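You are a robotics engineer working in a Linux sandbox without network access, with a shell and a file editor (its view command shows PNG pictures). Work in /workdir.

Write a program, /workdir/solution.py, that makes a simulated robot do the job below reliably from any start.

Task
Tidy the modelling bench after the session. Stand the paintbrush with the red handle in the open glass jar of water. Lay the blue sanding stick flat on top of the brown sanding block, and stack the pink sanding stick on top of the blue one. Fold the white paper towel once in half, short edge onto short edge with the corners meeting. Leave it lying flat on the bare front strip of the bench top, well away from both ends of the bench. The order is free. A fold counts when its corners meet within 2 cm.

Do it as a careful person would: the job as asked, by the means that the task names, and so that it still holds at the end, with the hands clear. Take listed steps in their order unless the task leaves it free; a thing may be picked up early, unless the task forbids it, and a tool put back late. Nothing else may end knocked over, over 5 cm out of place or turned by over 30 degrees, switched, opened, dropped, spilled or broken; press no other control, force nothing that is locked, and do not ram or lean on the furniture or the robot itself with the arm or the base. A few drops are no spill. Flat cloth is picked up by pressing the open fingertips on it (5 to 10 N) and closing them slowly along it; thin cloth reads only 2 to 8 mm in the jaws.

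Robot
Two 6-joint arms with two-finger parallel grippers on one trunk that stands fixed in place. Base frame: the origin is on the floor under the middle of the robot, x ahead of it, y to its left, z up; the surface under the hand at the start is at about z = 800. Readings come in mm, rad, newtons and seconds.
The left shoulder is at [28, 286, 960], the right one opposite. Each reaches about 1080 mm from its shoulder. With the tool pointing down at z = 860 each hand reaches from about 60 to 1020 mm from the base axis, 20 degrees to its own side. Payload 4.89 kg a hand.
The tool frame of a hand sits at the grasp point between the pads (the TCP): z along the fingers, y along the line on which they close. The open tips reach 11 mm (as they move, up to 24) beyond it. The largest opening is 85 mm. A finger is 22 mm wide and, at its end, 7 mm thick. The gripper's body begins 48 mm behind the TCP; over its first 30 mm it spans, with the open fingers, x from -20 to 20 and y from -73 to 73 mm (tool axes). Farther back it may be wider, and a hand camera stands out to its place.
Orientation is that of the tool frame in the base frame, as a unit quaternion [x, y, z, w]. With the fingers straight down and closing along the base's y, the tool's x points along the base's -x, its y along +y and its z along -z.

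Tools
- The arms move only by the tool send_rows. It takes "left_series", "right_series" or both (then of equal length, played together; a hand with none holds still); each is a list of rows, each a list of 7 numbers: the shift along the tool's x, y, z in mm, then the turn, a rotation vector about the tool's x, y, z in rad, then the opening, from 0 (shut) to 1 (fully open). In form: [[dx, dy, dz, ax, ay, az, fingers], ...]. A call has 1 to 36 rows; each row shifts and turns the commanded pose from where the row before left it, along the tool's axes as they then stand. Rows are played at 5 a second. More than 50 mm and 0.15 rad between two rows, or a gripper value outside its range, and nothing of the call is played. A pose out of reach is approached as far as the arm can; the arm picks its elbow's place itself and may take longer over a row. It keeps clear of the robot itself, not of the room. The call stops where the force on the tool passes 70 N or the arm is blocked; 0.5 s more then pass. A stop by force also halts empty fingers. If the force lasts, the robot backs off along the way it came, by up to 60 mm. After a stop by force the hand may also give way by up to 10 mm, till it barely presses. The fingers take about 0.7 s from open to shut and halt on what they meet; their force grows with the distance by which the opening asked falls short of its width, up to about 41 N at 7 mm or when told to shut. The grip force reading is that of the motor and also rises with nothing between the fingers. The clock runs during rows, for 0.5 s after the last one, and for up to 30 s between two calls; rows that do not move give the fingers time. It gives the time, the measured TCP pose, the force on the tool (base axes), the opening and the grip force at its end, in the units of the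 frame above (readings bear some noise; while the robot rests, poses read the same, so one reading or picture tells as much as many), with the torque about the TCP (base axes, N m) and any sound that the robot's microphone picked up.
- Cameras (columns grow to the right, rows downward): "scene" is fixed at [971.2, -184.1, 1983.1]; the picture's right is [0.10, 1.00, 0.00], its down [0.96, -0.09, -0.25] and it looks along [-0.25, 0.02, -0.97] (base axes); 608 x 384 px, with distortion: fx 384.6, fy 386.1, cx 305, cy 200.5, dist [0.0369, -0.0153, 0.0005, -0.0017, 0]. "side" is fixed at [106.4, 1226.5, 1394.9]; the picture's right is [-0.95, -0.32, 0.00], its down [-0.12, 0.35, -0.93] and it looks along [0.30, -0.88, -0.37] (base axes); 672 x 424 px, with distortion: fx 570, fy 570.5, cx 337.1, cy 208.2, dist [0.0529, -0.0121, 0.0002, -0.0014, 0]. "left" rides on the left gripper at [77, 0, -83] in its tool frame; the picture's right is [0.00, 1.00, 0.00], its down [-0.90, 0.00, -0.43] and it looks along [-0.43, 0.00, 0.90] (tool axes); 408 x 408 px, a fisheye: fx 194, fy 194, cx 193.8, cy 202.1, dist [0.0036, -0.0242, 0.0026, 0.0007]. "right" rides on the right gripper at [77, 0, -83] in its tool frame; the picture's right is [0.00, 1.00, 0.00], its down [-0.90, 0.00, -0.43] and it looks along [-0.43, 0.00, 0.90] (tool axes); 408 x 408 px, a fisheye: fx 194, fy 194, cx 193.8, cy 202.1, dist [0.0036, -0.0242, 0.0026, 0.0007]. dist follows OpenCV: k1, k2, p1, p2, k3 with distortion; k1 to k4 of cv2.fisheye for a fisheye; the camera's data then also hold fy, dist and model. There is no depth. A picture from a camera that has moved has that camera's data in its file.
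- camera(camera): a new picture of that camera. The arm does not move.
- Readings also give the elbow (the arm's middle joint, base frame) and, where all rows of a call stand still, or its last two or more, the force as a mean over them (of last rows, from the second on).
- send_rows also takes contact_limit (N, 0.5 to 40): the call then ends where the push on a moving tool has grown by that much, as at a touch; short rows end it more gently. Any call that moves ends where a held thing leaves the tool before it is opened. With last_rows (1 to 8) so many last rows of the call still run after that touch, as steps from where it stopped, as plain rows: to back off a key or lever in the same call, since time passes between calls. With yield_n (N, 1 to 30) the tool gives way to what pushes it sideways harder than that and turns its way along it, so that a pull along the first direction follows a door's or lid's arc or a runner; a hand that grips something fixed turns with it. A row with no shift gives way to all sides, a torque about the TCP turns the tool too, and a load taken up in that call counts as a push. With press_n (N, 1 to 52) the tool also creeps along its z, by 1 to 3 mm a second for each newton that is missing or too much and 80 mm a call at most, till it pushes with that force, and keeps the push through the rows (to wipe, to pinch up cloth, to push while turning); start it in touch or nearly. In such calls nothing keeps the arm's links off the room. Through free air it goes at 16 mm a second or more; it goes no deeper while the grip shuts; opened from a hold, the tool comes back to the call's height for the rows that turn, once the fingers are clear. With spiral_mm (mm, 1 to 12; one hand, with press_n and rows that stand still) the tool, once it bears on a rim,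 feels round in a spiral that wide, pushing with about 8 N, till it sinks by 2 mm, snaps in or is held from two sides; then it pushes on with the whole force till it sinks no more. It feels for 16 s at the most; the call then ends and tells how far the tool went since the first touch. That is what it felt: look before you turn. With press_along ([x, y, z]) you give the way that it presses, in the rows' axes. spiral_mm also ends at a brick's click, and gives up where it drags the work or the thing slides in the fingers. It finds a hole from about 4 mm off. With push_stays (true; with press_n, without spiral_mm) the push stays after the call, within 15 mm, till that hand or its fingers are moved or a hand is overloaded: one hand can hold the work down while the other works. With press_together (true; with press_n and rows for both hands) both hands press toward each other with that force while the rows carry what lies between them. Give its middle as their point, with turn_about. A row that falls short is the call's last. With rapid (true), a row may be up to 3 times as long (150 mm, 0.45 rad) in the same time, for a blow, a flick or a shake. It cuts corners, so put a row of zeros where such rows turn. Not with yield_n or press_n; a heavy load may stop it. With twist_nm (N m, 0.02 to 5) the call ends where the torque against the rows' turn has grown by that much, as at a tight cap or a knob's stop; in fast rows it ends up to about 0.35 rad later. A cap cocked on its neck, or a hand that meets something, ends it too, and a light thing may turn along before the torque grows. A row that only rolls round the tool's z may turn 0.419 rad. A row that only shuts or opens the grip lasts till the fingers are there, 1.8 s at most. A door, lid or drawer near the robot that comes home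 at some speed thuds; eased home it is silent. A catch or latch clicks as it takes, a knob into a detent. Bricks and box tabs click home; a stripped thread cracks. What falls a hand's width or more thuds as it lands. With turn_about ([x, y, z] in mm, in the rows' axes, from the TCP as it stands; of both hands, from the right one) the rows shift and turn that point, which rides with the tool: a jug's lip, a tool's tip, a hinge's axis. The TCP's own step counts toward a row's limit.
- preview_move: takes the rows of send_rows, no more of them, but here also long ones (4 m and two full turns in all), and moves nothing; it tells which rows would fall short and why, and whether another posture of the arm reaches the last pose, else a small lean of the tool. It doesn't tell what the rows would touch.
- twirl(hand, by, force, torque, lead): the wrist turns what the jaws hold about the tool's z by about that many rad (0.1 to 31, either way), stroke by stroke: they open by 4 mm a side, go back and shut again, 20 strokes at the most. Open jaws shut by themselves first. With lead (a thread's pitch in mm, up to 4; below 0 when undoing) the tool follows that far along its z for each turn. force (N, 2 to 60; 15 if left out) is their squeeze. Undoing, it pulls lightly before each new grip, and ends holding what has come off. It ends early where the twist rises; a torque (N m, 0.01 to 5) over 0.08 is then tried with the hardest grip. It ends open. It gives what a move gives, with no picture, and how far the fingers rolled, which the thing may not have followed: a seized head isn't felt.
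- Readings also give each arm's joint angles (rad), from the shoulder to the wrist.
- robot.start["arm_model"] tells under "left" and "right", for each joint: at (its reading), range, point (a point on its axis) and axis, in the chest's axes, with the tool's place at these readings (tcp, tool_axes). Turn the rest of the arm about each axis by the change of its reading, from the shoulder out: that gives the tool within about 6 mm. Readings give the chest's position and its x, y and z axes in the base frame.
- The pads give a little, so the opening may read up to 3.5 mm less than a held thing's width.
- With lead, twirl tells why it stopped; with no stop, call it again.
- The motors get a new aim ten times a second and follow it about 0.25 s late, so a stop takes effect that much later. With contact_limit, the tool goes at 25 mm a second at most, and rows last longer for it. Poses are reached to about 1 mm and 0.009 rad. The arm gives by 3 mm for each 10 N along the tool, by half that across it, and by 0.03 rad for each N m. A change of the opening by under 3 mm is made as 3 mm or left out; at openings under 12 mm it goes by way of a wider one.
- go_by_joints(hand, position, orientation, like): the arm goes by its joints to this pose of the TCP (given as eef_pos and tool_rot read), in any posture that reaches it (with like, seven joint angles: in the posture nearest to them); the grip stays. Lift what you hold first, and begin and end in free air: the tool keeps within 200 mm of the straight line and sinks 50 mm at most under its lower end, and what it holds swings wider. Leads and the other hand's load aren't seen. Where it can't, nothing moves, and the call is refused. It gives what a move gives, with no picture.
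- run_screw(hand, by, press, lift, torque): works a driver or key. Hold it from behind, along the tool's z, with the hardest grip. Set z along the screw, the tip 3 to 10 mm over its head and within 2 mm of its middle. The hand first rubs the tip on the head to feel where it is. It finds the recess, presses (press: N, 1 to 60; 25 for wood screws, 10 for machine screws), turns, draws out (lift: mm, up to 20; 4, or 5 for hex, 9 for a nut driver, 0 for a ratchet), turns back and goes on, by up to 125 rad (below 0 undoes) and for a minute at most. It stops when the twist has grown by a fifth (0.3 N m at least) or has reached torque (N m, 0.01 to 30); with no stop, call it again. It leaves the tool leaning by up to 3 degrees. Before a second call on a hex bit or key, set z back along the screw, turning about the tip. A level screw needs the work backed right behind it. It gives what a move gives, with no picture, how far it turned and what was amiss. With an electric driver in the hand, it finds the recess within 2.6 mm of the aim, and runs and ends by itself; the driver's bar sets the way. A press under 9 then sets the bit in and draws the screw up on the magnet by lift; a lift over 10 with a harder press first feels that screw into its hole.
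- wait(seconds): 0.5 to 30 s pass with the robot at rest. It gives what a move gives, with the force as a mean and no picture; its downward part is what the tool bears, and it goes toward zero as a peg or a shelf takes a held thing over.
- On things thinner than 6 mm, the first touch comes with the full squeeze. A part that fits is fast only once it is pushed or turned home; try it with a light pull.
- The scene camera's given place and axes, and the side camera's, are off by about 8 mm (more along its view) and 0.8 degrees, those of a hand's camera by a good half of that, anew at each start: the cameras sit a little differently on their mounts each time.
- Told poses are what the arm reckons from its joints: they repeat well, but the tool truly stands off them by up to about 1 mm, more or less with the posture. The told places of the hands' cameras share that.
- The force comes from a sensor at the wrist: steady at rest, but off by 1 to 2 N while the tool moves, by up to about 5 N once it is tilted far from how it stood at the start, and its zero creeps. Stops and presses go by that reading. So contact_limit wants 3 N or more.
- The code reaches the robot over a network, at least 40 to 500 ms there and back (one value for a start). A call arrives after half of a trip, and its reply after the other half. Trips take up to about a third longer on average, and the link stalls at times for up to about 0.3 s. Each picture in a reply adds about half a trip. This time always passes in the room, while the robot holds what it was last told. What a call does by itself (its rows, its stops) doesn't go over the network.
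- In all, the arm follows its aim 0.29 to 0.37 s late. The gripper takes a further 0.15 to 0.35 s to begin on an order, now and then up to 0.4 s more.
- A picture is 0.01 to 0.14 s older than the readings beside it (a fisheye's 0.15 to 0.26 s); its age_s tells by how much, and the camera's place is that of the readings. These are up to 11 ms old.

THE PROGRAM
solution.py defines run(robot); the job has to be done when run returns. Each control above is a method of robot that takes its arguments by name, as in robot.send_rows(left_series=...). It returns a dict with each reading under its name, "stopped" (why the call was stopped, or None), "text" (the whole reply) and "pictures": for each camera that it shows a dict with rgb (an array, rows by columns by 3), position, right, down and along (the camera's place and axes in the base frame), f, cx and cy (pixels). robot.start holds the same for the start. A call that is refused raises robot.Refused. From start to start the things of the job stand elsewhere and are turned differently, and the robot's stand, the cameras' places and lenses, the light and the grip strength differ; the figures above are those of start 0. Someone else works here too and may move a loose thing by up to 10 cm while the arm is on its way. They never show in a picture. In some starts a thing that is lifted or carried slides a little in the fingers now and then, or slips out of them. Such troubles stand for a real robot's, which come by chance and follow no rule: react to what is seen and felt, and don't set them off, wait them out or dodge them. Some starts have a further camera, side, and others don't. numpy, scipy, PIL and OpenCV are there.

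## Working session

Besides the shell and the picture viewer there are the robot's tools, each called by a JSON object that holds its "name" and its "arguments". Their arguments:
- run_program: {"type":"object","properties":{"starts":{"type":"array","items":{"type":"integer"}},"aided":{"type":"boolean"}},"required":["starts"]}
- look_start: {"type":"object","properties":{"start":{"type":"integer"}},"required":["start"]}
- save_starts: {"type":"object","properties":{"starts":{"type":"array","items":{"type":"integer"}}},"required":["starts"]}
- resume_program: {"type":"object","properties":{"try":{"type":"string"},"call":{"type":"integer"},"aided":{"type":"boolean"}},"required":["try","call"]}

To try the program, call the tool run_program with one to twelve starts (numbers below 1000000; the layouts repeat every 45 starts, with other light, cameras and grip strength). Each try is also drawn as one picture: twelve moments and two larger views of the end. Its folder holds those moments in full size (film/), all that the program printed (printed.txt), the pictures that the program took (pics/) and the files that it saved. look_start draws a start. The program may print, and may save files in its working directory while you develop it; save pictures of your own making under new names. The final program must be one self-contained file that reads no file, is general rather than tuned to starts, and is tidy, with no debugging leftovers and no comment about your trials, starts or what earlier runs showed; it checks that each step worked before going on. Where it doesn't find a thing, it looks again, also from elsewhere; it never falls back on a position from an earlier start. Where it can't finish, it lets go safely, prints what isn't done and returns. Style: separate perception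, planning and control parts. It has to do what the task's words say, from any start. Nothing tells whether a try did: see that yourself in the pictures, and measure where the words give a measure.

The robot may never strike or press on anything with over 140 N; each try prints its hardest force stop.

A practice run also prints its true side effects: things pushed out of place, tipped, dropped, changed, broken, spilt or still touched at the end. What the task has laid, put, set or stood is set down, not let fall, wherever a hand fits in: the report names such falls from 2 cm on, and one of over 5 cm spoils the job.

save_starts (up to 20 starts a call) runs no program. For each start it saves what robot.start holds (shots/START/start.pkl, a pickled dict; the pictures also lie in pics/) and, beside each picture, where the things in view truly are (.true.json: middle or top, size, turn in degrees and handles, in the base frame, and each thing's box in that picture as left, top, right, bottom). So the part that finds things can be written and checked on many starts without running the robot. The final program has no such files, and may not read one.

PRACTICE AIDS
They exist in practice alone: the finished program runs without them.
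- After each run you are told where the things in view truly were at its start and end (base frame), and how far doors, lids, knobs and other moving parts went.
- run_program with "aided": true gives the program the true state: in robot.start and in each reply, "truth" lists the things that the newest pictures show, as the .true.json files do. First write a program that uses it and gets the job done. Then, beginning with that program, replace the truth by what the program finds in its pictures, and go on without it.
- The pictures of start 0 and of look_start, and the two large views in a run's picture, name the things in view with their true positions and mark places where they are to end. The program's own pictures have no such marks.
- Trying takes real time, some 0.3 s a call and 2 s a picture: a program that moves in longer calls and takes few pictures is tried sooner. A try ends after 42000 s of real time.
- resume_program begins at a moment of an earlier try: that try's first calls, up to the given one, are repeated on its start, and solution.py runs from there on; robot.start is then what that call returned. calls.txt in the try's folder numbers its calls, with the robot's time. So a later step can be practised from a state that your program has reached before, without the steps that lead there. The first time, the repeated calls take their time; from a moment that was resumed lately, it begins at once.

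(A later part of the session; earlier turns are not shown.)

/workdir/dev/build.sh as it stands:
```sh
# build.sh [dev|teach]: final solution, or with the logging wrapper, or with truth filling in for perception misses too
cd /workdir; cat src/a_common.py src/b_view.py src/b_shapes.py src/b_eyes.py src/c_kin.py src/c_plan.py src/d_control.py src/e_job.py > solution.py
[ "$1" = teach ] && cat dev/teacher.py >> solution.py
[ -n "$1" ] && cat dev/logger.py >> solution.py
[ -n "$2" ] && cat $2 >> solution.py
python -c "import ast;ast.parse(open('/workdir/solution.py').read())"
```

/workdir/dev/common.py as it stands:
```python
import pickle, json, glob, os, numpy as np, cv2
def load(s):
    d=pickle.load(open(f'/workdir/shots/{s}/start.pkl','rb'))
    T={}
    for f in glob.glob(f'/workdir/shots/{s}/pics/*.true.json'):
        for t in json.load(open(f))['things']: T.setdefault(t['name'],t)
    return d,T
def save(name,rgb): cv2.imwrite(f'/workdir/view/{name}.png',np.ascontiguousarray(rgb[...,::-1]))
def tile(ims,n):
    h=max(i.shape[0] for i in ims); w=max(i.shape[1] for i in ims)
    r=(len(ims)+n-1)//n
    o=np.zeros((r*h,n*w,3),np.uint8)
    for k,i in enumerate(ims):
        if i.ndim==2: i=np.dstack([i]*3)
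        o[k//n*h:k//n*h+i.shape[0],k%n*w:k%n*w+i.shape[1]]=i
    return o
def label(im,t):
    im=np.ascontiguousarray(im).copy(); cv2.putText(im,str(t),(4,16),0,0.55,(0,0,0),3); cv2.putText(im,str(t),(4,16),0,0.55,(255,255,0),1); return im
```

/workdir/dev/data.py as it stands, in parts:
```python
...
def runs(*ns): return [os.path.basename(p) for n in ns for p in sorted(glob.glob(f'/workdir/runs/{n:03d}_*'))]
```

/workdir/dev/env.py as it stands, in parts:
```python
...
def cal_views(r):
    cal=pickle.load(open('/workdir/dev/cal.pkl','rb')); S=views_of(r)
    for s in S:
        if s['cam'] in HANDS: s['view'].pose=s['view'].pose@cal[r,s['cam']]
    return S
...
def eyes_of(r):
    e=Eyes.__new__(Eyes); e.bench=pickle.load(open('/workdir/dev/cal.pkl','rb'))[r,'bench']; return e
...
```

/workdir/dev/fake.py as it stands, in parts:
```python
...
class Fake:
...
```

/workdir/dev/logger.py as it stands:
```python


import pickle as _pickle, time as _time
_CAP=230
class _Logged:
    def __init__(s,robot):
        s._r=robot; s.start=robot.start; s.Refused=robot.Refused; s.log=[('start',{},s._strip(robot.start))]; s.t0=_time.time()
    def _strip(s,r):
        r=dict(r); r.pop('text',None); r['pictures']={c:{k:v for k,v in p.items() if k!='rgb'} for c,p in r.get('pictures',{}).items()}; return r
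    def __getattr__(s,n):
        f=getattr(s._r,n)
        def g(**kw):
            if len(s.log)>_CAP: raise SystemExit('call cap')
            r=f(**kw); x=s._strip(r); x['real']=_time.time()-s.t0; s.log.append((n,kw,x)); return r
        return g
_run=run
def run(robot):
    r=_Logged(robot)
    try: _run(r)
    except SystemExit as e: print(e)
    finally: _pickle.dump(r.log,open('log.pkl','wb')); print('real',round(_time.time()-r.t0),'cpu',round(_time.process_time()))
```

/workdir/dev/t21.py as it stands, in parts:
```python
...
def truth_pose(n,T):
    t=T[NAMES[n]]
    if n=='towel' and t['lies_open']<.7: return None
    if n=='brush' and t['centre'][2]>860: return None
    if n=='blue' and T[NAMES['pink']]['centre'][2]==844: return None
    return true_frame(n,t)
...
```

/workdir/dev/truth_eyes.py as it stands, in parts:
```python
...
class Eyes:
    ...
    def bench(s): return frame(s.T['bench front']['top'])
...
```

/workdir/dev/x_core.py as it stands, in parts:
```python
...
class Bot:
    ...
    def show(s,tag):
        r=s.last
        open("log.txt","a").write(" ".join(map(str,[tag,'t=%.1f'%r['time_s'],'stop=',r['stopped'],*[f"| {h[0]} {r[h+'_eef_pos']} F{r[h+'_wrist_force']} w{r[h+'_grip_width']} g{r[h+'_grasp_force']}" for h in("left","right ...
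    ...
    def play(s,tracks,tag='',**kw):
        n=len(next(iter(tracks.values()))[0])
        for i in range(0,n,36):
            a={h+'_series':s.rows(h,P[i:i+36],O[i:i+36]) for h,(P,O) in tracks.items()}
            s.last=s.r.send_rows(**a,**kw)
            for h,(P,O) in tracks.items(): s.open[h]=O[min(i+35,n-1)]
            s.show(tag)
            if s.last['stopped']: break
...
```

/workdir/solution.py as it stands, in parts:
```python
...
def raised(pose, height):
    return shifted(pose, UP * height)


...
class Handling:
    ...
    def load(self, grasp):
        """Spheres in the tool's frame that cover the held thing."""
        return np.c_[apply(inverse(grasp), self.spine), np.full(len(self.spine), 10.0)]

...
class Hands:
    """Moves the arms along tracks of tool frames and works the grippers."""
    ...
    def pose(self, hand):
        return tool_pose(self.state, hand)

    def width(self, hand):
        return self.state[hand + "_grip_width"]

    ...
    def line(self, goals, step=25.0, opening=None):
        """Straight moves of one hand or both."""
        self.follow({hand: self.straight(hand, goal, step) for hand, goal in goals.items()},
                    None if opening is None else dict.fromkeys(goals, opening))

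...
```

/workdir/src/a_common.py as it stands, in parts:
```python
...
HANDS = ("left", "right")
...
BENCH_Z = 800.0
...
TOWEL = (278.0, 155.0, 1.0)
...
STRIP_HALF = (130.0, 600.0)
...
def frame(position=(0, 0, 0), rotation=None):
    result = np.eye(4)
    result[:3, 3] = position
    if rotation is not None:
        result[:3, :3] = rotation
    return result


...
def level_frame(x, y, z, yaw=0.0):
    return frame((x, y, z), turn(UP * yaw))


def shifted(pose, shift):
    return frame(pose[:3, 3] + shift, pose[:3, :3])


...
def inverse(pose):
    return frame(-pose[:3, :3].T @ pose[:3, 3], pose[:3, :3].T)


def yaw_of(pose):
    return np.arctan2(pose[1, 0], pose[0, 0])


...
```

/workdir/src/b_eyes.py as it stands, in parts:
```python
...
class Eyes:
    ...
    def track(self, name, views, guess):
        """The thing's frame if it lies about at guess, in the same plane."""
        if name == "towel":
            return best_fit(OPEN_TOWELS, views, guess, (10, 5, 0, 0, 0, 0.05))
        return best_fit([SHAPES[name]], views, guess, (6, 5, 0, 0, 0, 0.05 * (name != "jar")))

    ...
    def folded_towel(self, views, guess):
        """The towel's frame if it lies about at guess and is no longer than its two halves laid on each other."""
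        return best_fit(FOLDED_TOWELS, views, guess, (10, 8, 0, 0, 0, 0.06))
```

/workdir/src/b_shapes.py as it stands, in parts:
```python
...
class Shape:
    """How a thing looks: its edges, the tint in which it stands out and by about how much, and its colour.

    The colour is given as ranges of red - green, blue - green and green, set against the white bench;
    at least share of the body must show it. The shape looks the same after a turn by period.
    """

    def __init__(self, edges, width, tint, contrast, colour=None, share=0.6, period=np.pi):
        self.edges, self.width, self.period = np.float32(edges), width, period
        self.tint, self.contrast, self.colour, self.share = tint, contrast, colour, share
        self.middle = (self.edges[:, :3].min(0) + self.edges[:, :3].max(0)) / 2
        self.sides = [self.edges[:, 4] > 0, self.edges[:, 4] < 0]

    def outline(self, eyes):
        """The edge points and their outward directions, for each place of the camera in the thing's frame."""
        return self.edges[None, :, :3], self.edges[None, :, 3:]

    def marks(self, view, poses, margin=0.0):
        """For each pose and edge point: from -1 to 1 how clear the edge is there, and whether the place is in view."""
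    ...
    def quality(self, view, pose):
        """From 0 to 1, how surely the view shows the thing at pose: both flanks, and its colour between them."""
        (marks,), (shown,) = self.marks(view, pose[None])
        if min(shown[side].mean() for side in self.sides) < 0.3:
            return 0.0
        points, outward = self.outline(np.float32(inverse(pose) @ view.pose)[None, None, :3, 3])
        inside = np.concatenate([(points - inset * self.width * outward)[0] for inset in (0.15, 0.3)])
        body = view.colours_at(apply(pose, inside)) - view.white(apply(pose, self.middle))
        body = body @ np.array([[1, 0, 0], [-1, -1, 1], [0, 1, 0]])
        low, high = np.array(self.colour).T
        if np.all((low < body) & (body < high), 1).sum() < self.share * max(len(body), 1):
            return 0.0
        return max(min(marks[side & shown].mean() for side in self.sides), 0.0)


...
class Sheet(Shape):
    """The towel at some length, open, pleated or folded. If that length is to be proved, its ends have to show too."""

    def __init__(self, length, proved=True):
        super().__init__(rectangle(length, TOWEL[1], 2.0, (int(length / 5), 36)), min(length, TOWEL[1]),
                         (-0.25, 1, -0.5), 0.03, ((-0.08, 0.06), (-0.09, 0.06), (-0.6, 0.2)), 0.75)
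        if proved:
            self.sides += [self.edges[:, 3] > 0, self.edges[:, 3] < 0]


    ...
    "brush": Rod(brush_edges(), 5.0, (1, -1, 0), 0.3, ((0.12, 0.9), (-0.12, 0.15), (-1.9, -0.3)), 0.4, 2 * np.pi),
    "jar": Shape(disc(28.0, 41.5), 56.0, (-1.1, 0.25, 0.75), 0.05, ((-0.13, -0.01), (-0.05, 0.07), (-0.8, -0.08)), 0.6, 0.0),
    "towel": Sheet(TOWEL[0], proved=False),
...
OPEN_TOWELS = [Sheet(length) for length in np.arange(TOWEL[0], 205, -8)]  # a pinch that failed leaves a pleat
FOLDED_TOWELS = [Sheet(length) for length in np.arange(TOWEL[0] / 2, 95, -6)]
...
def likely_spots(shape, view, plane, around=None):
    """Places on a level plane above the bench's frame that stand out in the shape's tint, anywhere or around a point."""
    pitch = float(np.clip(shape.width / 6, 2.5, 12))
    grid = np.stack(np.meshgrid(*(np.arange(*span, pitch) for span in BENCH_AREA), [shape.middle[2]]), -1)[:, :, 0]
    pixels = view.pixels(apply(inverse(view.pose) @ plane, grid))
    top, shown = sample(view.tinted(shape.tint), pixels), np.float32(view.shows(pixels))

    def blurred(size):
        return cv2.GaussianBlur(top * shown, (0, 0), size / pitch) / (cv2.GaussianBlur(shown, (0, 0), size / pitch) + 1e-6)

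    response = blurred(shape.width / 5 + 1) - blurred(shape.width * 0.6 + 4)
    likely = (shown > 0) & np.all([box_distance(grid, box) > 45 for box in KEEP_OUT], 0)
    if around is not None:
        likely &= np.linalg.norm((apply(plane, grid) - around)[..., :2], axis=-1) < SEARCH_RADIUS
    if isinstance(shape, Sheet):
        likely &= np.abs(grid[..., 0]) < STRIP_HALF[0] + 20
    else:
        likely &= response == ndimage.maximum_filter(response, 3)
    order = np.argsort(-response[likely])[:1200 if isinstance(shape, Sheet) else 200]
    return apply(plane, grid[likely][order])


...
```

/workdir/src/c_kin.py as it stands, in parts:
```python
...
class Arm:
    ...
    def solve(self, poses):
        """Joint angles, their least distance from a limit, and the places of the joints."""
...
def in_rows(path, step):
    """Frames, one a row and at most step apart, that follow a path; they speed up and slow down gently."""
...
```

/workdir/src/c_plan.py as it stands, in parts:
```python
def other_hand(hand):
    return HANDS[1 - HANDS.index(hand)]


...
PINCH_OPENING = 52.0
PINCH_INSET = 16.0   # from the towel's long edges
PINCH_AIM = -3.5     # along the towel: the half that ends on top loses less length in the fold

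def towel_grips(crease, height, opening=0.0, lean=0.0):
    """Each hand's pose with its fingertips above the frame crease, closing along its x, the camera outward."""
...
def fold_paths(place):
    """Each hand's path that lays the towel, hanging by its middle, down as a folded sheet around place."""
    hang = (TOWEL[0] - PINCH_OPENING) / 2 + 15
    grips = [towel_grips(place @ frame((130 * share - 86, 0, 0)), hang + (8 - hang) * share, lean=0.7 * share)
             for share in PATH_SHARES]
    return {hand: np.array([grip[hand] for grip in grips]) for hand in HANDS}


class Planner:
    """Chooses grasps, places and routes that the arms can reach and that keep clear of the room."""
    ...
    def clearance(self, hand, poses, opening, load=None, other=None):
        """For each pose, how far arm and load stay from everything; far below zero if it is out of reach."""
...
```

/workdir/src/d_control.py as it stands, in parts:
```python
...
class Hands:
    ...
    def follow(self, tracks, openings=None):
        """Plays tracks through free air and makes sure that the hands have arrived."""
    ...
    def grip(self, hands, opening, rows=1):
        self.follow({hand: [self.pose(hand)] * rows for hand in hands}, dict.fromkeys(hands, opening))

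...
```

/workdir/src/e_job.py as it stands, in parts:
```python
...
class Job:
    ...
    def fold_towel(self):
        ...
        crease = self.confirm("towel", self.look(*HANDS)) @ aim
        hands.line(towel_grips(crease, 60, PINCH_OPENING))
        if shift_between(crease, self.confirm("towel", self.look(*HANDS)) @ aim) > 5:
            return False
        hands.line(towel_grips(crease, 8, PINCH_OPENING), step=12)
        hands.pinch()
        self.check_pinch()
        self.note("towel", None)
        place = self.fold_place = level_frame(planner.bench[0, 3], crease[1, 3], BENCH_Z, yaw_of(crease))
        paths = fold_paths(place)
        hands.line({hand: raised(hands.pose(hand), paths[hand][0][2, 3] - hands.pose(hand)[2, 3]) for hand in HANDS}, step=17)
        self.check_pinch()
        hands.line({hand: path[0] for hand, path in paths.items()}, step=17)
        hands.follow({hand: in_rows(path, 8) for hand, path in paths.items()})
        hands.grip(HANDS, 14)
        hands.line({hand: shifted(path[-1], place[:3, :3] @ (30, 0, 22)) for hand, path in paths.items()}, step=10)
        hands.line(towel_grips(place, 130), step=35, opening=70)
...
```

```bash
cd /workdir && python - <<'E'
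p='/workdir/src/b_shapes.py'; s=open(p).read()
s=s.replace('''    if isinstance(shape, Sheet):
        likely &= np.abs(grid[..., 0]) < STRIP_HALF[0] + 20
    else:
        likely &= response == ndimage.maximum_filter(response, 3)
''','''    if isinstance(shape, Sheet):
        likely &= np.abs(grid[..., 0]) < STRIP_HALF[0] + 20
    if shape.width < 50:
        likely &= response == ndimage.maximum_filter(response, 3)
''')
s=s.replace('''    """The towel at some length, open, pleated or folded. If that length is to be proved, its ends have to show too."""
''','''    """The towel at some length, open, pleated or folded. If that length is to be proved, all its rim has to show."""
''').replace('''            self.sides += [self.edges[:, 3] > 0, self.edges[:, 3] < 0]
''','''            self.sides = [side & (self.edges[:, 0] * way > 0) for side in self.sides for way in (-1, 1)]
            self.sides += [self.edges[:, 3] > 0, self.edges[:, 3] < 0]
''')
s=s.replace('''        return max(min(marks[side & shown].mean() for side in self.sides), 0.0)
''','''        return max(min(marks[side & shown].mean() for side in self.sides) - self.chance, 0.0)
''')
s=s.replace('''    at least share of the body must show it. The shape looks the same after a turn by period.
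    """

    def __init__(self, edges, width, tint, contrast, colour=None, share=0.6, period=np.pi):
        self.edges, self.width, self.period = np.float32(edges), width, period
''','''    at least share of the body must show it. The shape looks the same after a turn by period.
    Shadows and clutter seem to show its edges as clearly as chance.
    """

    def __init__(self, edges, width, tint, contrast, colour=None, share=0.6, period=np.pi, chance=0.0):
        self.edges, self.width, self.period, self.chance = np.float32(edges), width, period, chance
''').replace("(-0.8, -0.08)), 0.6, 0.0),","(-0.8, -0.08)), 0.6, 0.0, 0.17),")
open(p,'w').write(s)
E
cd dev; (python t21.py 012_start0 012_start2 012_start28 > o0.txt 2>&1 &  python t21.py 012_start3 012_start5 012_start10 > o1.txt 2>&1; wait); cat o0.txt o1.txt | grep -i "survey\|false\|miss\|error\|jar"
cat > t22.py <<'E'
from t21 import *
for r in runs(12):
    S=[s for s in cal_views(r) if s['cam'] in HANDS and s['i']>0]; e=eyes_of(r); o=[]
    for a,b in zip(S[8:],S[9:]):
        if b['i']==a['i']+1 or (a['cam']==b['cam'] and b['i']==a['i']+2 and a['state']['right_grip_width']>80):
            t=b['truth']['paper towel']; V=[a['view'],b['view']]
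            if np.linalg.norm(a['view'].tool[:2,3]-t['centre'][:2])>120: continue
            F=truth_pose('towel',b['truth'])
            if F is not None:
                P=e.track('towel',V,F@level_frame(6,-4,0,.02)); d=None if P is None else np.round((inverse(F)@P)[:2,3],1)
                o.append(f"{a['i']} open {d} q{P is not None and [round(float(max(s.quality(v,P) for s in OPEN_TOWELS)),2) for v in V]} asfolded {e.folded_towel(V,F) is not None}")
            else:
                G=level_frame(e.bench[0,3],t['centre'][1],800,.06); P=e.folded_towel(V,G)
                o.append(f"{a['i']} folded {P is not None and [round(float(max(s.quality(v,P) for s in FOLDED_TOWELS)),2) for v in V]}")
    print(r[9:],' | '.join(o))
E
python t22.py
```

```text
012_start0 survey blue 2.5 pink 2.9 block 0.9 jar 0.7 brush 2.5 towel 1.0 19s
   127 jar:0.5
   131 jar:0.3
012_start2 survey blue 1.3 pink 1.4 block 2.2 jar 0.8 brush 3.6 towel 1.4 21s
   130 block:0.9 jar:1.4
   134 block:1.7 jar:1.1
012_start28 survey blue 1.5 pink 1.2 block 1.4 jar 1.4 brush 1.2 towel 0.9 22s
   108 jar:1.5
   112 jar:0.8
012_start3 survey blue 2.7 pink 2.3 block 1.9 jar 2.0 brush 2.9 towel 2.3 19s
   107 jar:2.6
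   111 jar:1.9
012_start5 survey blue 1.5 pink 1.3 block 1.0 jar 0.9 brush 2.4 towel 1.3 21s
   107 block:0.9 jar:0.9
   111 block:1.0 jar:1.1
012_start10 survey blue 2.3 pink 1.7 block 1.8 jar 1.1 brush 2.9 towel 2.6 21s
   106 jar:1.7
   110 jar:1.1
0 74 open [-0.8 -0.1] q[0.49, 0.56] asfolded False | 77 open [-0.1 -0.3] q[0.46, 0.46] asfolded False | 88 folded [0.32, 0.18] | 123 folded [0.38, 0.42] | 125 folded [0.35, 0.22]
10 53 open [-1.8 -0.7] q[0.48, 0.42] asfolded False | 56 open [-1.  -0.8] q[0.28, 0.45] asfolded False | 67 folded [0.25, 0.49] | 102 folded [0.51, 0.53] | 104 folded [0.49, 0.53]
2 53 open [-1.5 -0.2] q[0.55, 0.54] asfolded False | 56 open [-0.9 -0.4] q[0.44, 0.39] asfolded False | 69 open [ 6.8 -1.8] q[0.47, 0.48] asfolded False | 71 open [ 6.7 -1.8] q[0.48, 0.53] asfolded False | 73 open [ 6.8 -1.9] q[0.53, 0.48] asfolded False | 77 open [ 6.2 -2. ] q[0.31, 0.49] asfolded False | 80 open [ 5.9 -2.2] q[0.4, 0.42] asfolded False | 91 folded [0.27, 0.17] | 126 folded [0.47, 0.45] | 128 folded [0.42, 0.06]
28 55 open [-0.2 -0.4] q[0.5, 0.48] asfolded False | 58 open [ 0.2 -0.4] q[0.41, 0.37] asfolded False | 69 folded [0.39, 0.46] | 104 folded [0.51, 0.47] | 106 folded [0.46, 0.0]
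3 54 open [-2.2 -0.4] q[0.46, 0.45] asfolded False | 57 open [-1.2 -0.5] q[0.48, 0.26] asfolded False | 68 folded [0.37, 0.48] | 103 folded [0.47, 0.53] | 105 folded [0.53, 0.0]
5 54 open [-1.2 -0.1] q[0.52, 0.49] asfolded False | 57 open [-0.7 -0. ] q[0.45, 0.4] asfolded False | 68 folded [0.42, 0.48] | 103 folded [0.46, 0.54] | 105 folded [0.51, 0.37]
```

```bash
cd /workdir && python - <<'E'
import pickle
for r in (2,0,28,3,5,10):
  L=pickle.load(open(f'/workdir/runs/012_start{r}/log.pkl','rb'))
  for i,(n,kw,rep) in enumerate(L):
    if kw.get('press_n') and len(kw['left_series'])==12: print(r,i,[(rep[h+'_grip_width'],rep[h+'_grasp_force'],rep[h+'_wrist_force'][2],L[i-1][2][h+'_wrist_force'][2]) for h in('left','right')],round(rep['time_s']-L[i-1][2]['time_s'],1))
E
cat > dev/x_base.py <<'E'


class _P:
    def can_follow(s,h,t): return True
def _towel(robot,tag):
    r=robot.camera(camera='scene')
    for t in r['truth']:
        if t['name']=='paper towel': print(tag,np.int32(t['own_corners']).tolist(),t['top_z'],t['lies_open'])
E
cat > dev/x1.py <<'E'
def run(robot):
    h=Hands(robot,_P()); h.asked=dict.fromkeys(HANDS,0.0)
    _towel(robot,'pinched')
    h.line({k:raised(h.pose(k),35) for k in HANDS},step=10); print([h.width(k) for k in HANDS]); _towel(robot,'up35')
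    robot.camera(camera='left'); robot.camera(camera='right')
    h.line({k:raised(h.pose(k),80) for k in HANDS},step=17); print([h.width(k) for k in HANDS]); _towel(robot,'up115')
    robot.camera(camera='left'); robot.camera(camera='right')
E
cat dev/x_base.py dev/x1.py > /tmp/x.py; sh dev/build.sh "" /tmp/x.py; tail -3 solution.py
```

```text
2 60 [(0.0, 36.2, 7.3, 6.7), (1.7, 44.7, 9.7, 8.4)] 21.6
2 84 [(1.7, 17.7, 9.9, 7.3), (1.7, 19.4, 7.6, 8.0)] 23.2
0 81 [(2.1, 40.4, 8.4, 8.5), (1.6, 40.1, 9.9, 6.5)] 14.3
28 62 [(2.0, 3.4, 6.0, 8.8), (1.6, 21.5, 8.1, 9.1)] 9.7
3 61 [(1.6, 37.4, 8.2, 7.6), (1.6, 36.8, 9.7, 10.3)] 9.8
5 61 [(1.4, 40.6, 8.0, 7.2), (1.4, 41.1, 8.0, 9.0)] 16.1
10 60 [(1.4, 1.8, 10.8, 9.2), (1.4, 19.9, 11.0, 8.0)] 8.2
    robot.camera(camera='left'); robot.camera(camera='right')
    h.line({k:raised(h.pose(k),80) for k in HANDS},step=17); print([h.width(k) for k in HANDS]); _towel(robot,'up115')
    robot.camera(camera='left'); robot.camera(camera='right')
```

{"name": "resume_program", "arguments": {"try": "012_start2", "call": 60, "aided": true}}

```text
start 2: the program ran to its end; ended at 156 s after 9 calls; force stops 0; side effects: paper towel is still touched; picture: runs/013_start2/film.png
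truly, at the start (base frame, mm): wide brush middle [471.0, -525.0, 804.0], turned 105.0 degrees; rinse jar middle [505.0, -261.0, 837.0], turned 9.0 degrees; medium sanding stick middle [540.0, 305.0, 804.0], turned -174.0 degrees; coarse sanding block middle [769.0, -172.0, 817.0], turned -15.0 degrees; fine sanding stick middle [336.0, 405.0, 804.0], turned 120.0 degrees; paper towel middle [470.0, -50.0, 801.0], its own corners [[336.0, -136.0, 803.0], [614.0, -119.0, 804.0], [605.0, 36.0, 800.0], [326.0, 19.0, 803.0]], 100% lying open; bench front top [445.0, -100.0, 800.0], turned -90.0 degrees; display base middle [680.0, -375.0, 810.0], turned -90.0 degrees; round brush middle [701.0, -494.0, 804.0], turned 4.0 degrees; fine brush middle [710.0, -527.0, 804.0], turned 7.0 degrees; booth light switch middle [703.0, -614.0, 831.0], turned to -13.0 degrees (shut -13.0, open 13.0); thinner cap middle [985.0, -455.0, 918.0], turned -80.0 degrees; cement brush cap middle [975.0, -375.0, 831.0], turned -98.0 degrees; twin booster model middle [703.0, -4.0, 818.0], turned -126.0 degrees
truly, at the end (base frame, mm): wide brush middle [471.0, -525.0, 804.0], turned 105.0 degrees; rinse jar middle [505.0, -261.0, 837.0], turned 9.0 degrees; medium sanding stick middle [770.0, -173.0, 836.0], turned -15.0 degrees; coarse sanding block middle [770.0, -172.0, 817.0], turned -15.0 degrees; fine sanding stick middle [769.0, -172.0, 844.0], turned 165.0 degrees; paper towel middle [458.0, -79.0, 853.0], its own corners [[487.0, -173.0, 826.0], [542.0, -136.0, 823.0], [484.0, 1.0, 800.0], [379.0, -71.0, 802.0]], 34% lying open; bench front top [445.0, -100.0, 800.0], turned -90.0 degrees; twin booster model middle [703.0, -4.0, 818.0], turned -126.0 degrees; curled sandpaper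 middle [760.0, -27.0, 804.0], its own corners [[760.0, 2.0, 802.0], [734.0, -38.0, 802.0], [761.0, -56.0, 802.0], [787.0, -15.0, 802.0]], 100% lying open; cutting mat middle [772.0, -49.0, 801.0], turned -90.0 degrees; display base middle [680.0, -375.0, 810.0], turned -90.0 degrees; black clamp handle middle [725.0, 255.0, 807.0], turned to -0.0 degrees (shut 0.0, open 40.0); unpainted model wing middle [650.0, 325.0, 802.0], turned -95.0 degrees; spring clamp middle [737.0, 267.0, 807.0], turned -52.0 degrees; flat sandpaper middle [756.0, 251.0, 800.0], its own corners [[729.0, 266.0, 800.0], [751.0, 221.0, 800.0], [782.0, 236.0, 800.0], [760.0, 281.0, 800.0]], 100% lying open; water cup middle [867.0, -60.0, 821.0], turned -90.0 degrees
truly, parts that move: booth light switch turns from -13 (shut) to 13 (open) degrees: -13 at the start, -13 to -13 on the way, -13 at the end; black clamp handle turns from 0 (shut) to 40 (open) degrees: -0 at the start, -0 to -0 on the way, -0 at the end; shaker switch turns from -13 (shut) to 13 (open) degrees: -13 at the start, -13 to -13 on the way, -13 at the end; shaker jar holder turns from -50 (shut) to 50 (open) degrees: 0 at the start, 0 to 0 on the way, 0 at the end
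pinched [[362, -134, 803], [588, -120, 801], [578, 34, 800], [353, 21, 803]] 813.0 0.84
[0.0, 1.7]
up35 [[372, -148, 804], [580, -127, 801], [574, 28, 800], [347, 4, 803]] 844.0 0.81
[0.0, 1.7]
up115 [[487, -173, 826], [542, -136, 823], [484, 1, 800], [379, -71, 802]] 924.0 0.34
```

```bash
cd /workdir && cat > dev/x2.py <<'E'
def pinch(h,hands,n=8.0):
    for rows, opening in ((6, PINCH_OPENING), (12, 0.0)):
        tracks = {hand: [h.pose(hand) @ frame((0.025 * row * (opening == 0), 0, 0)) for row in range(1, rows + 1)] for hand in hands}
        t=h.state['time_s']; s=h.play(tracks, dict.fromkeys(hands, opening), press_n=n); print(s,round(h.state['time_s']-t,1),[(h.width(k),h.state[k+'_grasp_force']) for k in HANDS])
def run(robot):
    h=Hands(robot,_P()); h.asked=dict.fromkeys(HANDS,0.0)
    a,b=h.pose('left'),h.pose('right'); m=(a[:3,3]+b[:3,3])/2; d=a[:3,3]-b[:3,3]
    crease=level_frame(m[0],m[1],800,np.arctan2(d[1],d[0])-np.pi/2)
    h.line({'left':raised(a,20)},step=12); h.grip(['left'],PINCH_OPENING); _towel(robot,'opened')
    h.line({'left':towel_grips(crease,8,PINCH_OPENING)['left']},step=12)
    pinch(h,['left']); _towel(robot,'repinched')
    place=level_frame(445,crease[1,3],800,yaw_of(crease)); paths=fold_paths(place); hands=h
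    hands.line({hand: raised(hands.pose(hand), paths[hand][0][2, 3] - hands.pose(hand)[2, 3]) for hand in HANDS}, step=17)
    print([h.width(k) for k in HANDS])
    hands.line({hand: path[0] for hand, path in paths.items()}, step=17)
    hands.follow({hand: in_rows(path, 8) for hand, path in paths.items()})
    hands.grip(HANDS, 14)
    hands.line({hand: shifted(path[-1], place[:3, :3] @ (30, 0, 22)) for hand, path in paths.items()}, step=10)
    hands.line(towel_grips(place, 130), step=35, opening=70); _towel(robot,'folded'); robot.camera(camera='left'); robot.camera(camera='right')
    pat=place@frame((55,0,0))
    h.line(towel_grips(pat,25),opening=0)
    h.play({k:[h.pose(k)]*12 for k in HANDS},press_n=8.0); print([np.round(h.pose(k)[:3,3],1) for k in HANDS]); _towel(robot,'pressed')
    h.line(towel_grips(pat,25)); _towel(robot,'pat1')
    h.line({'left':shifted(h.pose('left'),(0,150,100))})
    for y in (41,82):
        g=towel_grips(pat@frame((0,y,0)),25)['right']
        h.line({'right':g}); h.play({'right':[g]*12},press_n=8.0); h.line({'right':g}); _towel(robot,f'pat{y}')
    hands.line(towel_grips(place, 130), step=35, opening=70); robot.camera(camera='left'); robot.camera(camera='right')
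E
cat dev/x_base.py dev/x2.py > /tmp/x.py; sh dev/build.sh "" /tmp/x.py
```

```text
(no output)
```

{"name": "resume_program", "arguments": {"try": "012_start2", "call": 60, "aided": true}}

```text
start 2: the program ran to its end; ended at 219 s after 33 calls; force stops 0; side effects: none; picture: runs/014_start2/film.png
truly, at the start (base frame, mm): wide brush middle [471.0, -525.0, 804.0], turned 105.0 degrees; rinse jar middle [505.0, -261.0, 837.0], turned 9.0 degrees; medium sanding stick middle [540.0, 305.0, 804.0], turned -174.0 degrees; coarse sanding block middle [769.0, -172.0, 817.0], turned -15.0 degrees; fine sanding stick middle [336.0, 405.0, 804.0], turned 120.0 degrees; paper towel middle [470.0, -50.0, 801.0], its own corners [[336.0, -136.0, 803.0], [614.0, -119.0, 804.0], [605.0, 36.0, 800.0], [326.0, 19.0, 803.0]], 100% lying open; bench front top [445.0, -100.0, 800.0], turned -90.0 degrees; display base middle [680.0, -375.0, 810.0], turned -90.0 degrees; round brush middle [701.0, -494.0, 804.0], turned 4.0 degrees; fine brush middle [710.0, -527.0, 804.0], turned 7.0 degrees; booth light switch middle [703.0, -614.0, 831.0], turned to -13.0 degrees (shut -13.0, open 13.0); thinner cap middle [985.0, -455.0, 918.0], turned -80.0 degrees; cement brush cap middle [975.0, -375.0, 831.0], turned -98.0 degrees; twin booster model middle [703.0, -4.0, 818.0], turned -126.0 degrees
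truly, at the end (base frame, mm): wide brush middle [471.0, -525.0, 804.0], turned 105.0 degrees; rinse jar middle [505.0, -261.0, 837.0], turned 9.0 degrees; medium sanding stick middle [770.0, -173.0, 836.0], turned -15.0 degrees; coarse sanding block middle [770.0, -172.0, 817.0], turned -15.0 degrees; fine sanding stick middle [769.0, -172.0, 844.0], turned 165.0 degrees; paper towel middle [455.0, -44.0, 802.0], its own corners [[388.0, -113.0, 820.0], [395.0, -114.0, 800.0], [398.0, 40.0, 803.0], [404.0, 39.0, 806.0]], 44% lying open; bench front top [445.0, -100.0, 800.0], turned -90.0 degrees; twin booster model middle [703.0, -4.0, 818.0], turned -126.0 degrees; curled sandpaper middle [760.0, -27.0, 804.0], its own corners [[760.0, 2.0, 802.0], [734.0, -38.0, 802.0], [761.0, -56.0, 802.0], [787.0, -15.0, 802.0]], 100% lying open; cutting mat middle [772.0, -49.0, 801.0], turned -90.0 degrees; display base middle [680.0, -375.0, 810.0], turned -90.0 degrees; black clamp handle middle [725.0, 255.0, 807.0], turned to -0.0 degrees (shut 0.0, open 40.0); unpainted model wing middle [650.0, 325.0, 802.0], turned -95.0 degrees; spring clamp middle [737.0, 267.0, 807.0], turned -52.0 degrees; flat sandpaper middle [756.0, 251.0, 800.0], its own corners [[729.0, 266.0, 800.0], [751.0, 221.0, 800.0], [782.0, 236.0, 800.0], [760.0, 281.0, 800.0]], 100% lying open; water cup middle [867.0, -60.0, 821.0], turned -90.0 degrees
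truly, parts that move: booth light switch turns from -13 (shut) to 13 (open) degrees: -13 at the start, -13 to -13 on the way, -13 at the end; black clamp handle turns from 0 (shut) to 40 (open) degrees: -0 at the start, -0 to -0 on the way, -0 at the end
opened [[363, -138, 803], [589, -121, 801], [579, 34, 800], [348, 16, 803]] 813.0 0.85
None 2.0 [(53.1, 1.9), (1.7, 43.8)]
None 18.2 [(1.7, 18.3), (1.7, 44.8)]
repinched [[364, -120, 803], [586, -101, 801], [546, 49, 800], [382, 34, 805]] 824.0 0.73
[1.7, 1.7]
folded [[387, -113, 820], [396, -114, 800], [398, 39, 804], [404, 39, 806]] 820.0 0.44
[array([496. ,  14.2, 825. ]), array([ 503.9, -108.1,  824.9])]
pressed [[388, -114, 820], [396, -114, 800], [398, 39, 803], [405, 38, 806]] 820.0 0.44
pat1 [[388, -114, 820], [396, -114, 800], [398, 39, 803], [405, 39, 806]] 820.0 0.44
pat41 [[388, -114, 820], [395, -114, 800], [397, 39, 803], [404, 39, 806]] 820.0 0.44
pat82 [[388, -113, 820], [395, -114, 800], [398, 40, 803], [404, 39, 806]] 820.0 0.44
```

```bash
cd /workdir && cat >> dev/x_base.py <<'E'
def pinch(h,hands,n=8.0,W=52.0,first=6,close=12):
    for rows, opening in ((first, W), (close, 0.0)):
        tracks = {hand: [h.pose(hand) @ frame((0.025 * row * (opening == 0), 0, 0)) for row in range(1, rows + 1)] for hand in hands}
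        t=h.state['time_s']; s=h.play(tracks, dict.fromkeys(hands, opening), press_n=n); print(s,round(h.state['time_s']-t,1),[(h.width(k),h.state[k+'_grasp_force'],h.state[k+'_wrist_force'][2]) for k in HANDS])
        _towel(h.robot,'at %d'%opening)
def crease_of(h):
    a,b=h.pose('left'),h.pose('right'); m=(a[:3,3]+b[:3,3])/2; d=a[:3,3]-b[:3,3]
    return level_frame(m[0],m[1],800,np.arctan2(d[1],d[0])-np.pi/2)
def fold(hands,place):
    paths=fold_paths(place)
    hands.line({hand: raised(hands.pose(hand), paths[hand][0][2, 3] - hands.pose(hand)[2, 3]) for hand in HANDS}, step=17)
    print([hands.width(k) for k in HANDS])
    hands.line({hand: path[0] for hand, path in paths.items()}, step=17)
    hands.follow({hand: in_rows(path, 8) for hand, path in paths.items()})
    hands.grip(HANDS, 14)
    hands.line({hand: shifted(path[-1], place[:3, :3] @ (30, 0, 22)) for hand, path in paths.items()}, step=10)
    hands.line(towel_grips(place, 130), step=35, opening=70); _towel(hands.robot,'folded'); hands.robot.camera(camera='left'); hands.robot.camera(camera='right')
def pat(h,place,x=55):
    robot=h.robot; at=place@frame((x,0,0))
    h.line(towel_grips(at,25),opening=0)
    h.play({k:[h.pose(k)]*12 for k in HANDS},press_n=8.0); _towel(robot,'pressed')
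    h.line(towel_grips(at,25)); _towel(robot,'pat1')
    h.line({'left':shifted(h.pose('left'),(0,150,100))})
    for y in (41,82):
        g=towel_grips(at@frame((0,y,0)),25)['right']
        h.line({'right':g}); h.play({'right':[g]*12},press_n=8.0); h.line({'right':g}); _towel(robot,f'pat{y}')
    h.line(towel_grips(place, 130), step=35, opening=70); robot.camera(camera='left'); robot.camera(camera='right')
E
cat > dev/x3.py <<'E'
def run(robot):
    h=Hands(robot,_P()); h.asked=dict.fromkeys(HANDS,0.0); crease=crease_of(h)
    pinch(h,HANDS,first=8)
    place=level_frame(445,crease[1,3],800,yaw_of(crease)); fold(h,place); pat(h,place)
E
cat dev/x_base.py dev/x3.py > /tmp/x.py; sh dev/build.sh "" /tmp/x.py
```

```text
(no output)
```

{"name": "resume_program", "arguments": {"try": "012_start2", "call": 60, "aided": true}}

```text
start 2: the program ran to its end; ended at 207 s after 30 calls; force stops 0; side effects: none; picture: runs/015_start2/film.png
truly, at the start (base frame, mm): wide brush middle [471.0, -525.0, 804.0], turned 105.0 degrees; rinse jar middle [505.0, -261.0, 837.0], turned 9.0 degrees; medium sanding stick middle [540.0, 305.0, 804.0], turned -174.0 degrees; coarse sanding block middle [769.0, -172.0, 817.0], turned -15.0 degrees; fine sanding stick middle [336.0, 405.0, 804.0], turned 120.0 degrees; paper towel middle [470.0, -50.0, 801.0], its own corners [[336.0, -136.0, 803.0], [614.0, -119.0, 804.0], [605.0, 36.0, 800.0], [326.0, 19.0, 803.0]], 100% lying open; bench front top [445.0, -100.0, 800.0], turned -90.0 degrees; display base middle [680.0, -375.0, 810.0], turned -90.0 degrees; round brush middle [701.0, -494.0, 804.0], turned 4.0 degrees; fine brush middle [710.0, -527.0, 804.0], turned 7.0 degrees; booth light switch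 middle [703.0, -614.0, 831.0], turned to -13.0 degrees (shut -13.0, open 13.0); thinner cap middle [985.0, -455.0, 918.0], turned -80.0 degrees; cement brush cap middle [975.0, -375.0, 831.0], turned -98.0 degrees; twin booster model middle [703.0, -4.0, 818.0], turned -126.0 degrees
truly, at the end (base frame, mm): wide brush middle [471.0, -525.0, 804.0], turned 105.0 degrees; rinse jar middle [505.0, -261.0, 837.0], turned 9.0 degrees; medium sanding stick middle [770.0, -173.0, 836.0], turned -15.0 degrees; coarse sanding block middle [770.0, -172.0, 817.0], turned -15.0 degrees; fine sanding stick middle [769.0, -172.0, 844.0], turned 165.0 degrees; paper towel middle [459.0, -49.0, 802.0], its own corners [[389.0, -132.0, 803.0], [483.0, -124.0, 801.0], [481.0, 31.0, 800.0], [383.0, 23.0, 803.0]], 45% lying open; bench front top [445.0, -100.0, 800.0], turned -90.0 degrees; twin booster model middle [703.0, -4.0, 818.0], turned -126.0 degrees; curled sandpaper middle [760.0, -27.0, 804.0], its own corners [[760.0, 2.0, 802.0], [734.0, -38.0, 802.0], [761.0, -56.0, 802.0], [787.0, -15.0, 802.0]], 100% lying open; cutting mat middle [772.0, -49.0, 801.0], turned -90.0 degrees; display base middle [680.0, -375.0, 810.0], turned -90.0 degrees; black clamp handle middle [725.0, 255.0, 807.0], turned to -0.0 degrees (shut 0.0, open 40.0); unpainted model wing middle [650.0, 325.0, 802.0], turned -95.0 degrees; spring clamp middle [737.0, 267.0, 807.0], turned -52.0 degrees; flat sandpaper middle [756.0, 251.0, 800.0], its own corners [[729.0, 266.0, 800.0], [751.0, 221.0, 800.0], [782.0, 236.0, 800.0], [760.0, 281.0, 800.0]], 100% lying open; water cup middle [867.0, -60.0, 821.0], turned -90.0 degrees
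truly, parts that move: booth light switch turns from -13 (shut) to 13 (open) degrees: -13 at the start, -13 to -13 on the way, -13 at the end; black clamp handle turns from 0 (shut) to 40 (open) degrees: -0 at the start, -0 to -0 on the way, -0 at the end
None 4.4 [(52.5, 0.7, 7.8), (52.7, 1.5, 7.8)]
at 52 [[343, -131, 803], [594, -116, 801], [581, 38, 802], [342, 23, 803]] 813.0 0.9
None 8.6 [(1.7, 26.8, 7.3), (2.1, 14.6, 7.6)]
at 0 [[365, -131, 803], [567, -122, 801], [561, 33, 800], [364, 24, 803]] 817.0 0.75
[1.7, 2.1]
folded [[390, -132, 803], [483, -124, 801], [480, 31, 800], [382, 23, 803]] 812.0 0.44
pressed [[389, -132, 803], [483, -124, 801], [481, 30, 800], [383, 23, 803]] 812.0 0.44
pat1 [[389, -132, 803], [483, -124, 801], [480, 30, 800], [383, 23, 803]] 812.0 0.44
pat41 [[389, -132, 803], [483, -124, 801], [480, 31, 800], [383, 23, 803]] 812.0 0.44
pat82 [[389, -132, 803], [483, -124, 801], [481, 31, 800], [383, 23, 803]] 812.0 0.45
```

```bash
cd /workdir && python - <<'E'
import pickle,glob,numpy as np
for d in sorted(glob.glob('runs/012_*')+glob.glob('runs/011_*'))+['runs/014_start2','runs/015_start2']:
  try: L=pickle.load(open(d+'/log.pkl','rb'))
  except Exception as e: print(d,'no log'); continue
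  for i,(n,kw,rep) in enumerate(L):
    if kw.get('press_n') and len(kw['left_series'])==12 and rep['left_grip_width']>0:
        o=[]
        for k in (0,1,2,3,5):
            r=L[i+k][2]; t=[t for t in r['truth'] if t['name']=='paper towel'][0]; c=np.array(t['own_corners']); hx=np.array([r['right_eef_pos'][0],r['left_eef_pos'][0]])
            o.append(f"near {np.int32(c[[0,3],0]-hx)}z{np.int32(c[[0,3],2]-800)} far {np.int32(c[[1,2],0]-hx)}z{np.int32(c[[1,2],2]-800)}")
        print(d[5:],' | '.join(o[k] for k in(0,1,2,3)))
E
```

```text
011_start0 near [-108 -109]z[3 3] far [117 116]z[1 0] | near [ -6 -12]z[14 11] far [13  4]z[9 9] | near [ -4 -10]z[17 13] far [13  3]z[12 12] | near [-124 -128]z[4 4] far [-128 -128]z[0 0]
011_start2 near [-108 -110]z[3 3] far [119 113]z[1 0] | near [-6 -9]z[11 12] far [8 3]z[ 6 11] | near [-3 -6]z[15 15] far [4 2]z[10 14] | near [-127 -128]z[4 4] far [-130 -126]z[0 0]
011_start28 near [-108 -110]z[3 3] far [117 115]z[1 0] | near [ -8 -15]z[15 14] far [12  3]z[10 13] | near [ -6 -11]z[17 11] far [8 1]z[12 14] | near [-123 -128]z[4 4] far [-126 -125]z[0 0]
012_start0 near [-107 -101]z[3 3] far [120 114]z[1 0] | near [ -9 -22]z[15 27] far [7 9]z[ 7 10] | near [ -8 -20]z[17 30] far [ 7 12]z[ 9 14] | near [-125 -115]z[5 5] far [-129 -128]z[0 0]
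012_start10 near [-108 -109]z[3 3] far [120 115]z[1 0] | near [ -8 -10]z[12 11] far [10  0]z[ 6 11] | near [-5 -7]z[15 12] far [9 0]z[10 13] | near [-127 -131]z[4 4] far [-131 -128]z[0 0]
012_start2 near [-91 -84]z[3 3] far [99 95]z[1 0] | near [-10 -13]z[34 40] far [7 0]z[25 29] | near [-10 -10]z[37 43] far [10  1]z[29 31] | near [-104  -98]z[ 9 11] far [-110 -109]z[0 0]
012_start28 near [-106 -111]z[3 3] far [118 116]z[1 0] | near [ -9 -17]z[16  9] far [11  7]z[9 9] | near [ -5 -12]z[18  9] far [8 2]z[11 11] | near [-124 -133]z[4 4] far [-128 -129]z[0 0]
012_start3 near [-106 -109]z[3 3] far [117 119]z[1 0] | near [ -8 -16]z[17 14] far [23  8]z[12  7] | near [ -5 -10]z[18 17] far [16  8]z[13 11] | near [-122 -127]z[4 4] far [-123 -129]z[0 0]
012_start5 near [-109 -109]z[3 3] far [119 116]z[1 0] | near [ -7 -14]z[13 12] far [11  6]z[7 8] | near [-5 -8]z[17 13] far [10  5]z[11 11] | near [-124 -127]z[4 4] far [-127 -130]z[0 0]
runs/014_start2 no log
runs/015_start2 no log
```

```bash
cd /workdir && python - <<'E'
p='/workdir/src/c_plan.py'; s=open(p).read()
s=s.replace("PINCH_AIM = -3.5 ","PINCH_AIM = -2.0 ")
s=s.replace('''    hang = (TOWEL[0] - PINCH_OPENING) / 2 + 15
    grips = [towel_grips(place @ frame((130 * share - 86, 0, 0)), hang + (8 - hang) * share, lean=0.7 * share)
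''','''    hang = (TOWEL[0] - PINCH_OPENING) / 2 + 12
    # The stroke is longer than the towel's halves, so that both are drawn taut and neither rolls under.
    grips = [towel_grips(place @ frame((200 * share - 156, 0, 0)), hang + (8 - hang) * share, lean=0.7 * share)
''')
open(p,'w').write(s)
p='/workdir/src/e_job.py'; s=open(p).read()
s=s.replace("level_frame(planner.bench[0, 3], crease[1, 3], BENCH_Z, yaw_of(crease))","level_frame(planner.bench[0, 3] + 25, crease[1, 3], BENCH_Z, yaw_of(crease))")
open(p,'w').write(s)
E
cd dev; cat > t23.py <<'E'
from fake import *
seen=set()
for n in range(45):
    f=Fake(n); key=tuple(np.round(f.B[:2,3]))
    if key in seen: continue
    seen.add(key); p=Planner(f.start); p.bench=f.B; p.jar=f.F['jar']; t=f.F['towel']
    P=fold_paths(level_frame(f.B[0,3]+25,t[1,3],800,yaw_of(t)))
    print(key,*[f"{h} slack {p.arms[h].solve(P[h])[1].min():.2f} room {p.clearance(h,P[h][:35],0).min():.0f} other {p.clearance(h,P[h][:35],0,other=P[other_hand(h)][:35]).min():.0f}" for h in HANDS])
E
python t23.py; cd ..; sed -i 's/level_frame(445,/level_frame(470,/; s/; pat(h,place)//' dev/x3.py; cat dev/x_base.py dev/x3.py > /tmp/x.py; cat dev/logger.py >> /tmp/x.py; sh dev/build.sh "" /tmp/x.py
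```

```text
(np.float64(545.0), np.float64(-50.0)) left slack 0.78 room 46 other 3 right slack 0.77 room 46 other 3
(np.float64(595.0), np.float64(-100.0)) left slack 0.44 room 46 other 3 right slack 0.61 room 46 other 3
(np.float64(445.0), np.float64(-100.0)) left slack 0.72 room 46 other 3 right slack 0.60 room 46 other 3
(np.float64(595.0), np.float64(-50.0)) left slack 0.60 room 46 other 3 right slack 0.46 room 46 other 3
(np.float64(545.0), np.float64(-100.0)) left slack 0.75 room 46 other 3 right slack 0.77 room 46 other 3
(np.float64(345.0), np.float64(-100.0)) left slack 0.68 room 46 other 3 right slack 0.48 room 46 other 3
(np.float64(495.0), np.float64(-50.0)) left slack 0.77 room 46 other 3 right slack 0.76 room 46 other 3
(np.float64(395.0), np.float64(-50.0)) left slack 0.65 room 46 other 3 right slack 0.62 room 46 other 3
(np.float64(495.0), np.float64(-150.0)) left slack 0.70 room 46 other 3 right slack 0.60 room 46 other 3
(np.float64(345.0), np.float64(0.0)) left slack 0.51 room 46 other 3 right slack 0.68 room 43 other 3
```

{"name": "resume_program", "arguments": {"try": "012_start2", "call": 60, "aided": true}}

```text
start 2: the program ran to its end; ended at 183 s after 13 calls; force stops 0; side effects: none; picture: runs/016_start2/film.png
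truly, at the start (base frame, mm): wide brush middle [471.0, -525.0, 804.0], turned 105.0 degrees; rinse jar middle [505.0, -261.0, 837.0], turned 9.0 degrees; medium sanding stick middle [540.0, 305.0, 804.0], turned -174.0 degrees; coarse sanding block middle [769.0, -172.0, 817.0], turned -15.0 degrees; fine sanding stick middle [336.0, 405.0, 804.0], turned 120.0 degrees; paper towel middle [470.0, -50.0, 801.0], its own corners [[336.0, -136.0, 803.0], [614.0, -119.0, 804.0], [605.0, 36.0, 800.0], [326.0, 19.0, 803.0]], 100% lying open; bench front top [445.0, -100.0, 800.0], turned -90.0 degrees; display base middle [680.0, -375.0, 810.0], turned -90.0 degrees; round brush middle [701.0, -494.0, 804.0], turned 4.0 degrees; fine brush middle [710.0, -527.0, 804.0], turned 7.0 degrees; booth light switch middle [703.0, -614.0, 831.0], turned to -13.0 degrees (shut -13.0, open 13.0); thinner cap middle [985.0, -455.0, 918.0], turned -80.0 degrees; cement brush cap middle [975.0, -375.0, 831.0], turned -98.0 degrees; twin booster model middle [703.0, -4.0, 818.0], turned -126.0 degrees
truly, at the end (base frame, mm): wide brush middle [471.0, -525.0, 804.0], turned 105.0 degrees; rinse jar middle [505.0, -261.0, 837.0], turned 9.0 degrees; medium sanding stick middle [770.0, -173.0, 836.0], turned -15.0 degrees; coarse sanding block middle [770.0, -172.0, 817.0], turned -15.0 degrees; fine sanding stick middle [769.0, -172.0, 844.0], turned 165.0 degrees; paper towel middle [482.0, -50.0, 803.0], its own corners [[417.0, -133.0, 803.0], [489.0, -125.0, 800.0], [484.0, 29.0, 800.0], [409.0, 22.0, 802.0]], 44% lying open; bench front top [445.0, -100.0, 800.0], turned -90.0 degrees; twin booster model middle [703.0, -4.0, 818.0], turned -126.0 degrees; curled sandpaper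 middle [760.0, -27.0, 804.0], its own corners [[760.0, 2.0, 802.0], [734.0, -38.0, 802.0], [761.0, -56.0, 802.0], [787.0, -15.0, 802.0]], 100% lying open; cutting mat middle [772.0, -49.0, 801.0], turned -90.0 degrees; display base middle [680.0, -375.0, 810.0], turned -90.0 degrees; black clamp handle middle [725.0, 255.0, 807.0], turned to -0.0 degrees (shut 0.0, open 40.0); unpainted model wing middle [650.0, 325.0, 802.0], turned -95.0 degrees; spring clamp middle [737.0, 267.0, 807.0], turned -52.0 degrees; flat sandpaper middle [756.0, 251.0, 800.0], its own corners [[729.0, 266.0, 800.0], [751.0, 221.0, 800.0], [782.0, 236.0, 800.0], [760.0, 281.0, 800.0]], 100% lying open; water cup middle [867.0, -60.0, 821.0], turned -90.0 degrees
truly, parts that move: booth light switch turns from -13 (shut) to 13 (open) degrees: -13 at the start, -13 to -13 on the way, -13 at the end; black clamp handle turns from 0 (shut) to 40 (open) degrees: -0 at the start, -0 to -0 on the way, -0 at the end
None 4.4 [(52.5, 0.7, 7.8), (52.7, 1.5, 7.8)]
at 52 [[343, -131, 803], [594, -116, 801], [581, 38, 802], [342, 23, 803]] 813.0 0.9
None 8.6 [(1.7, 26.8, 7.3), (2.1, 14.6, 7.6)]
at 0 [[365, -131, 803], [567, -122, 801], [561, 33, 800], [364, 24, 803]] 817.0 0.75
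[1.7, 2.1]
folded [[417, -133, 803], [489, -125, 800], [484, 29, 800], [409, 22, 802]] 812.0 0.44
real 525 cpu 1
```

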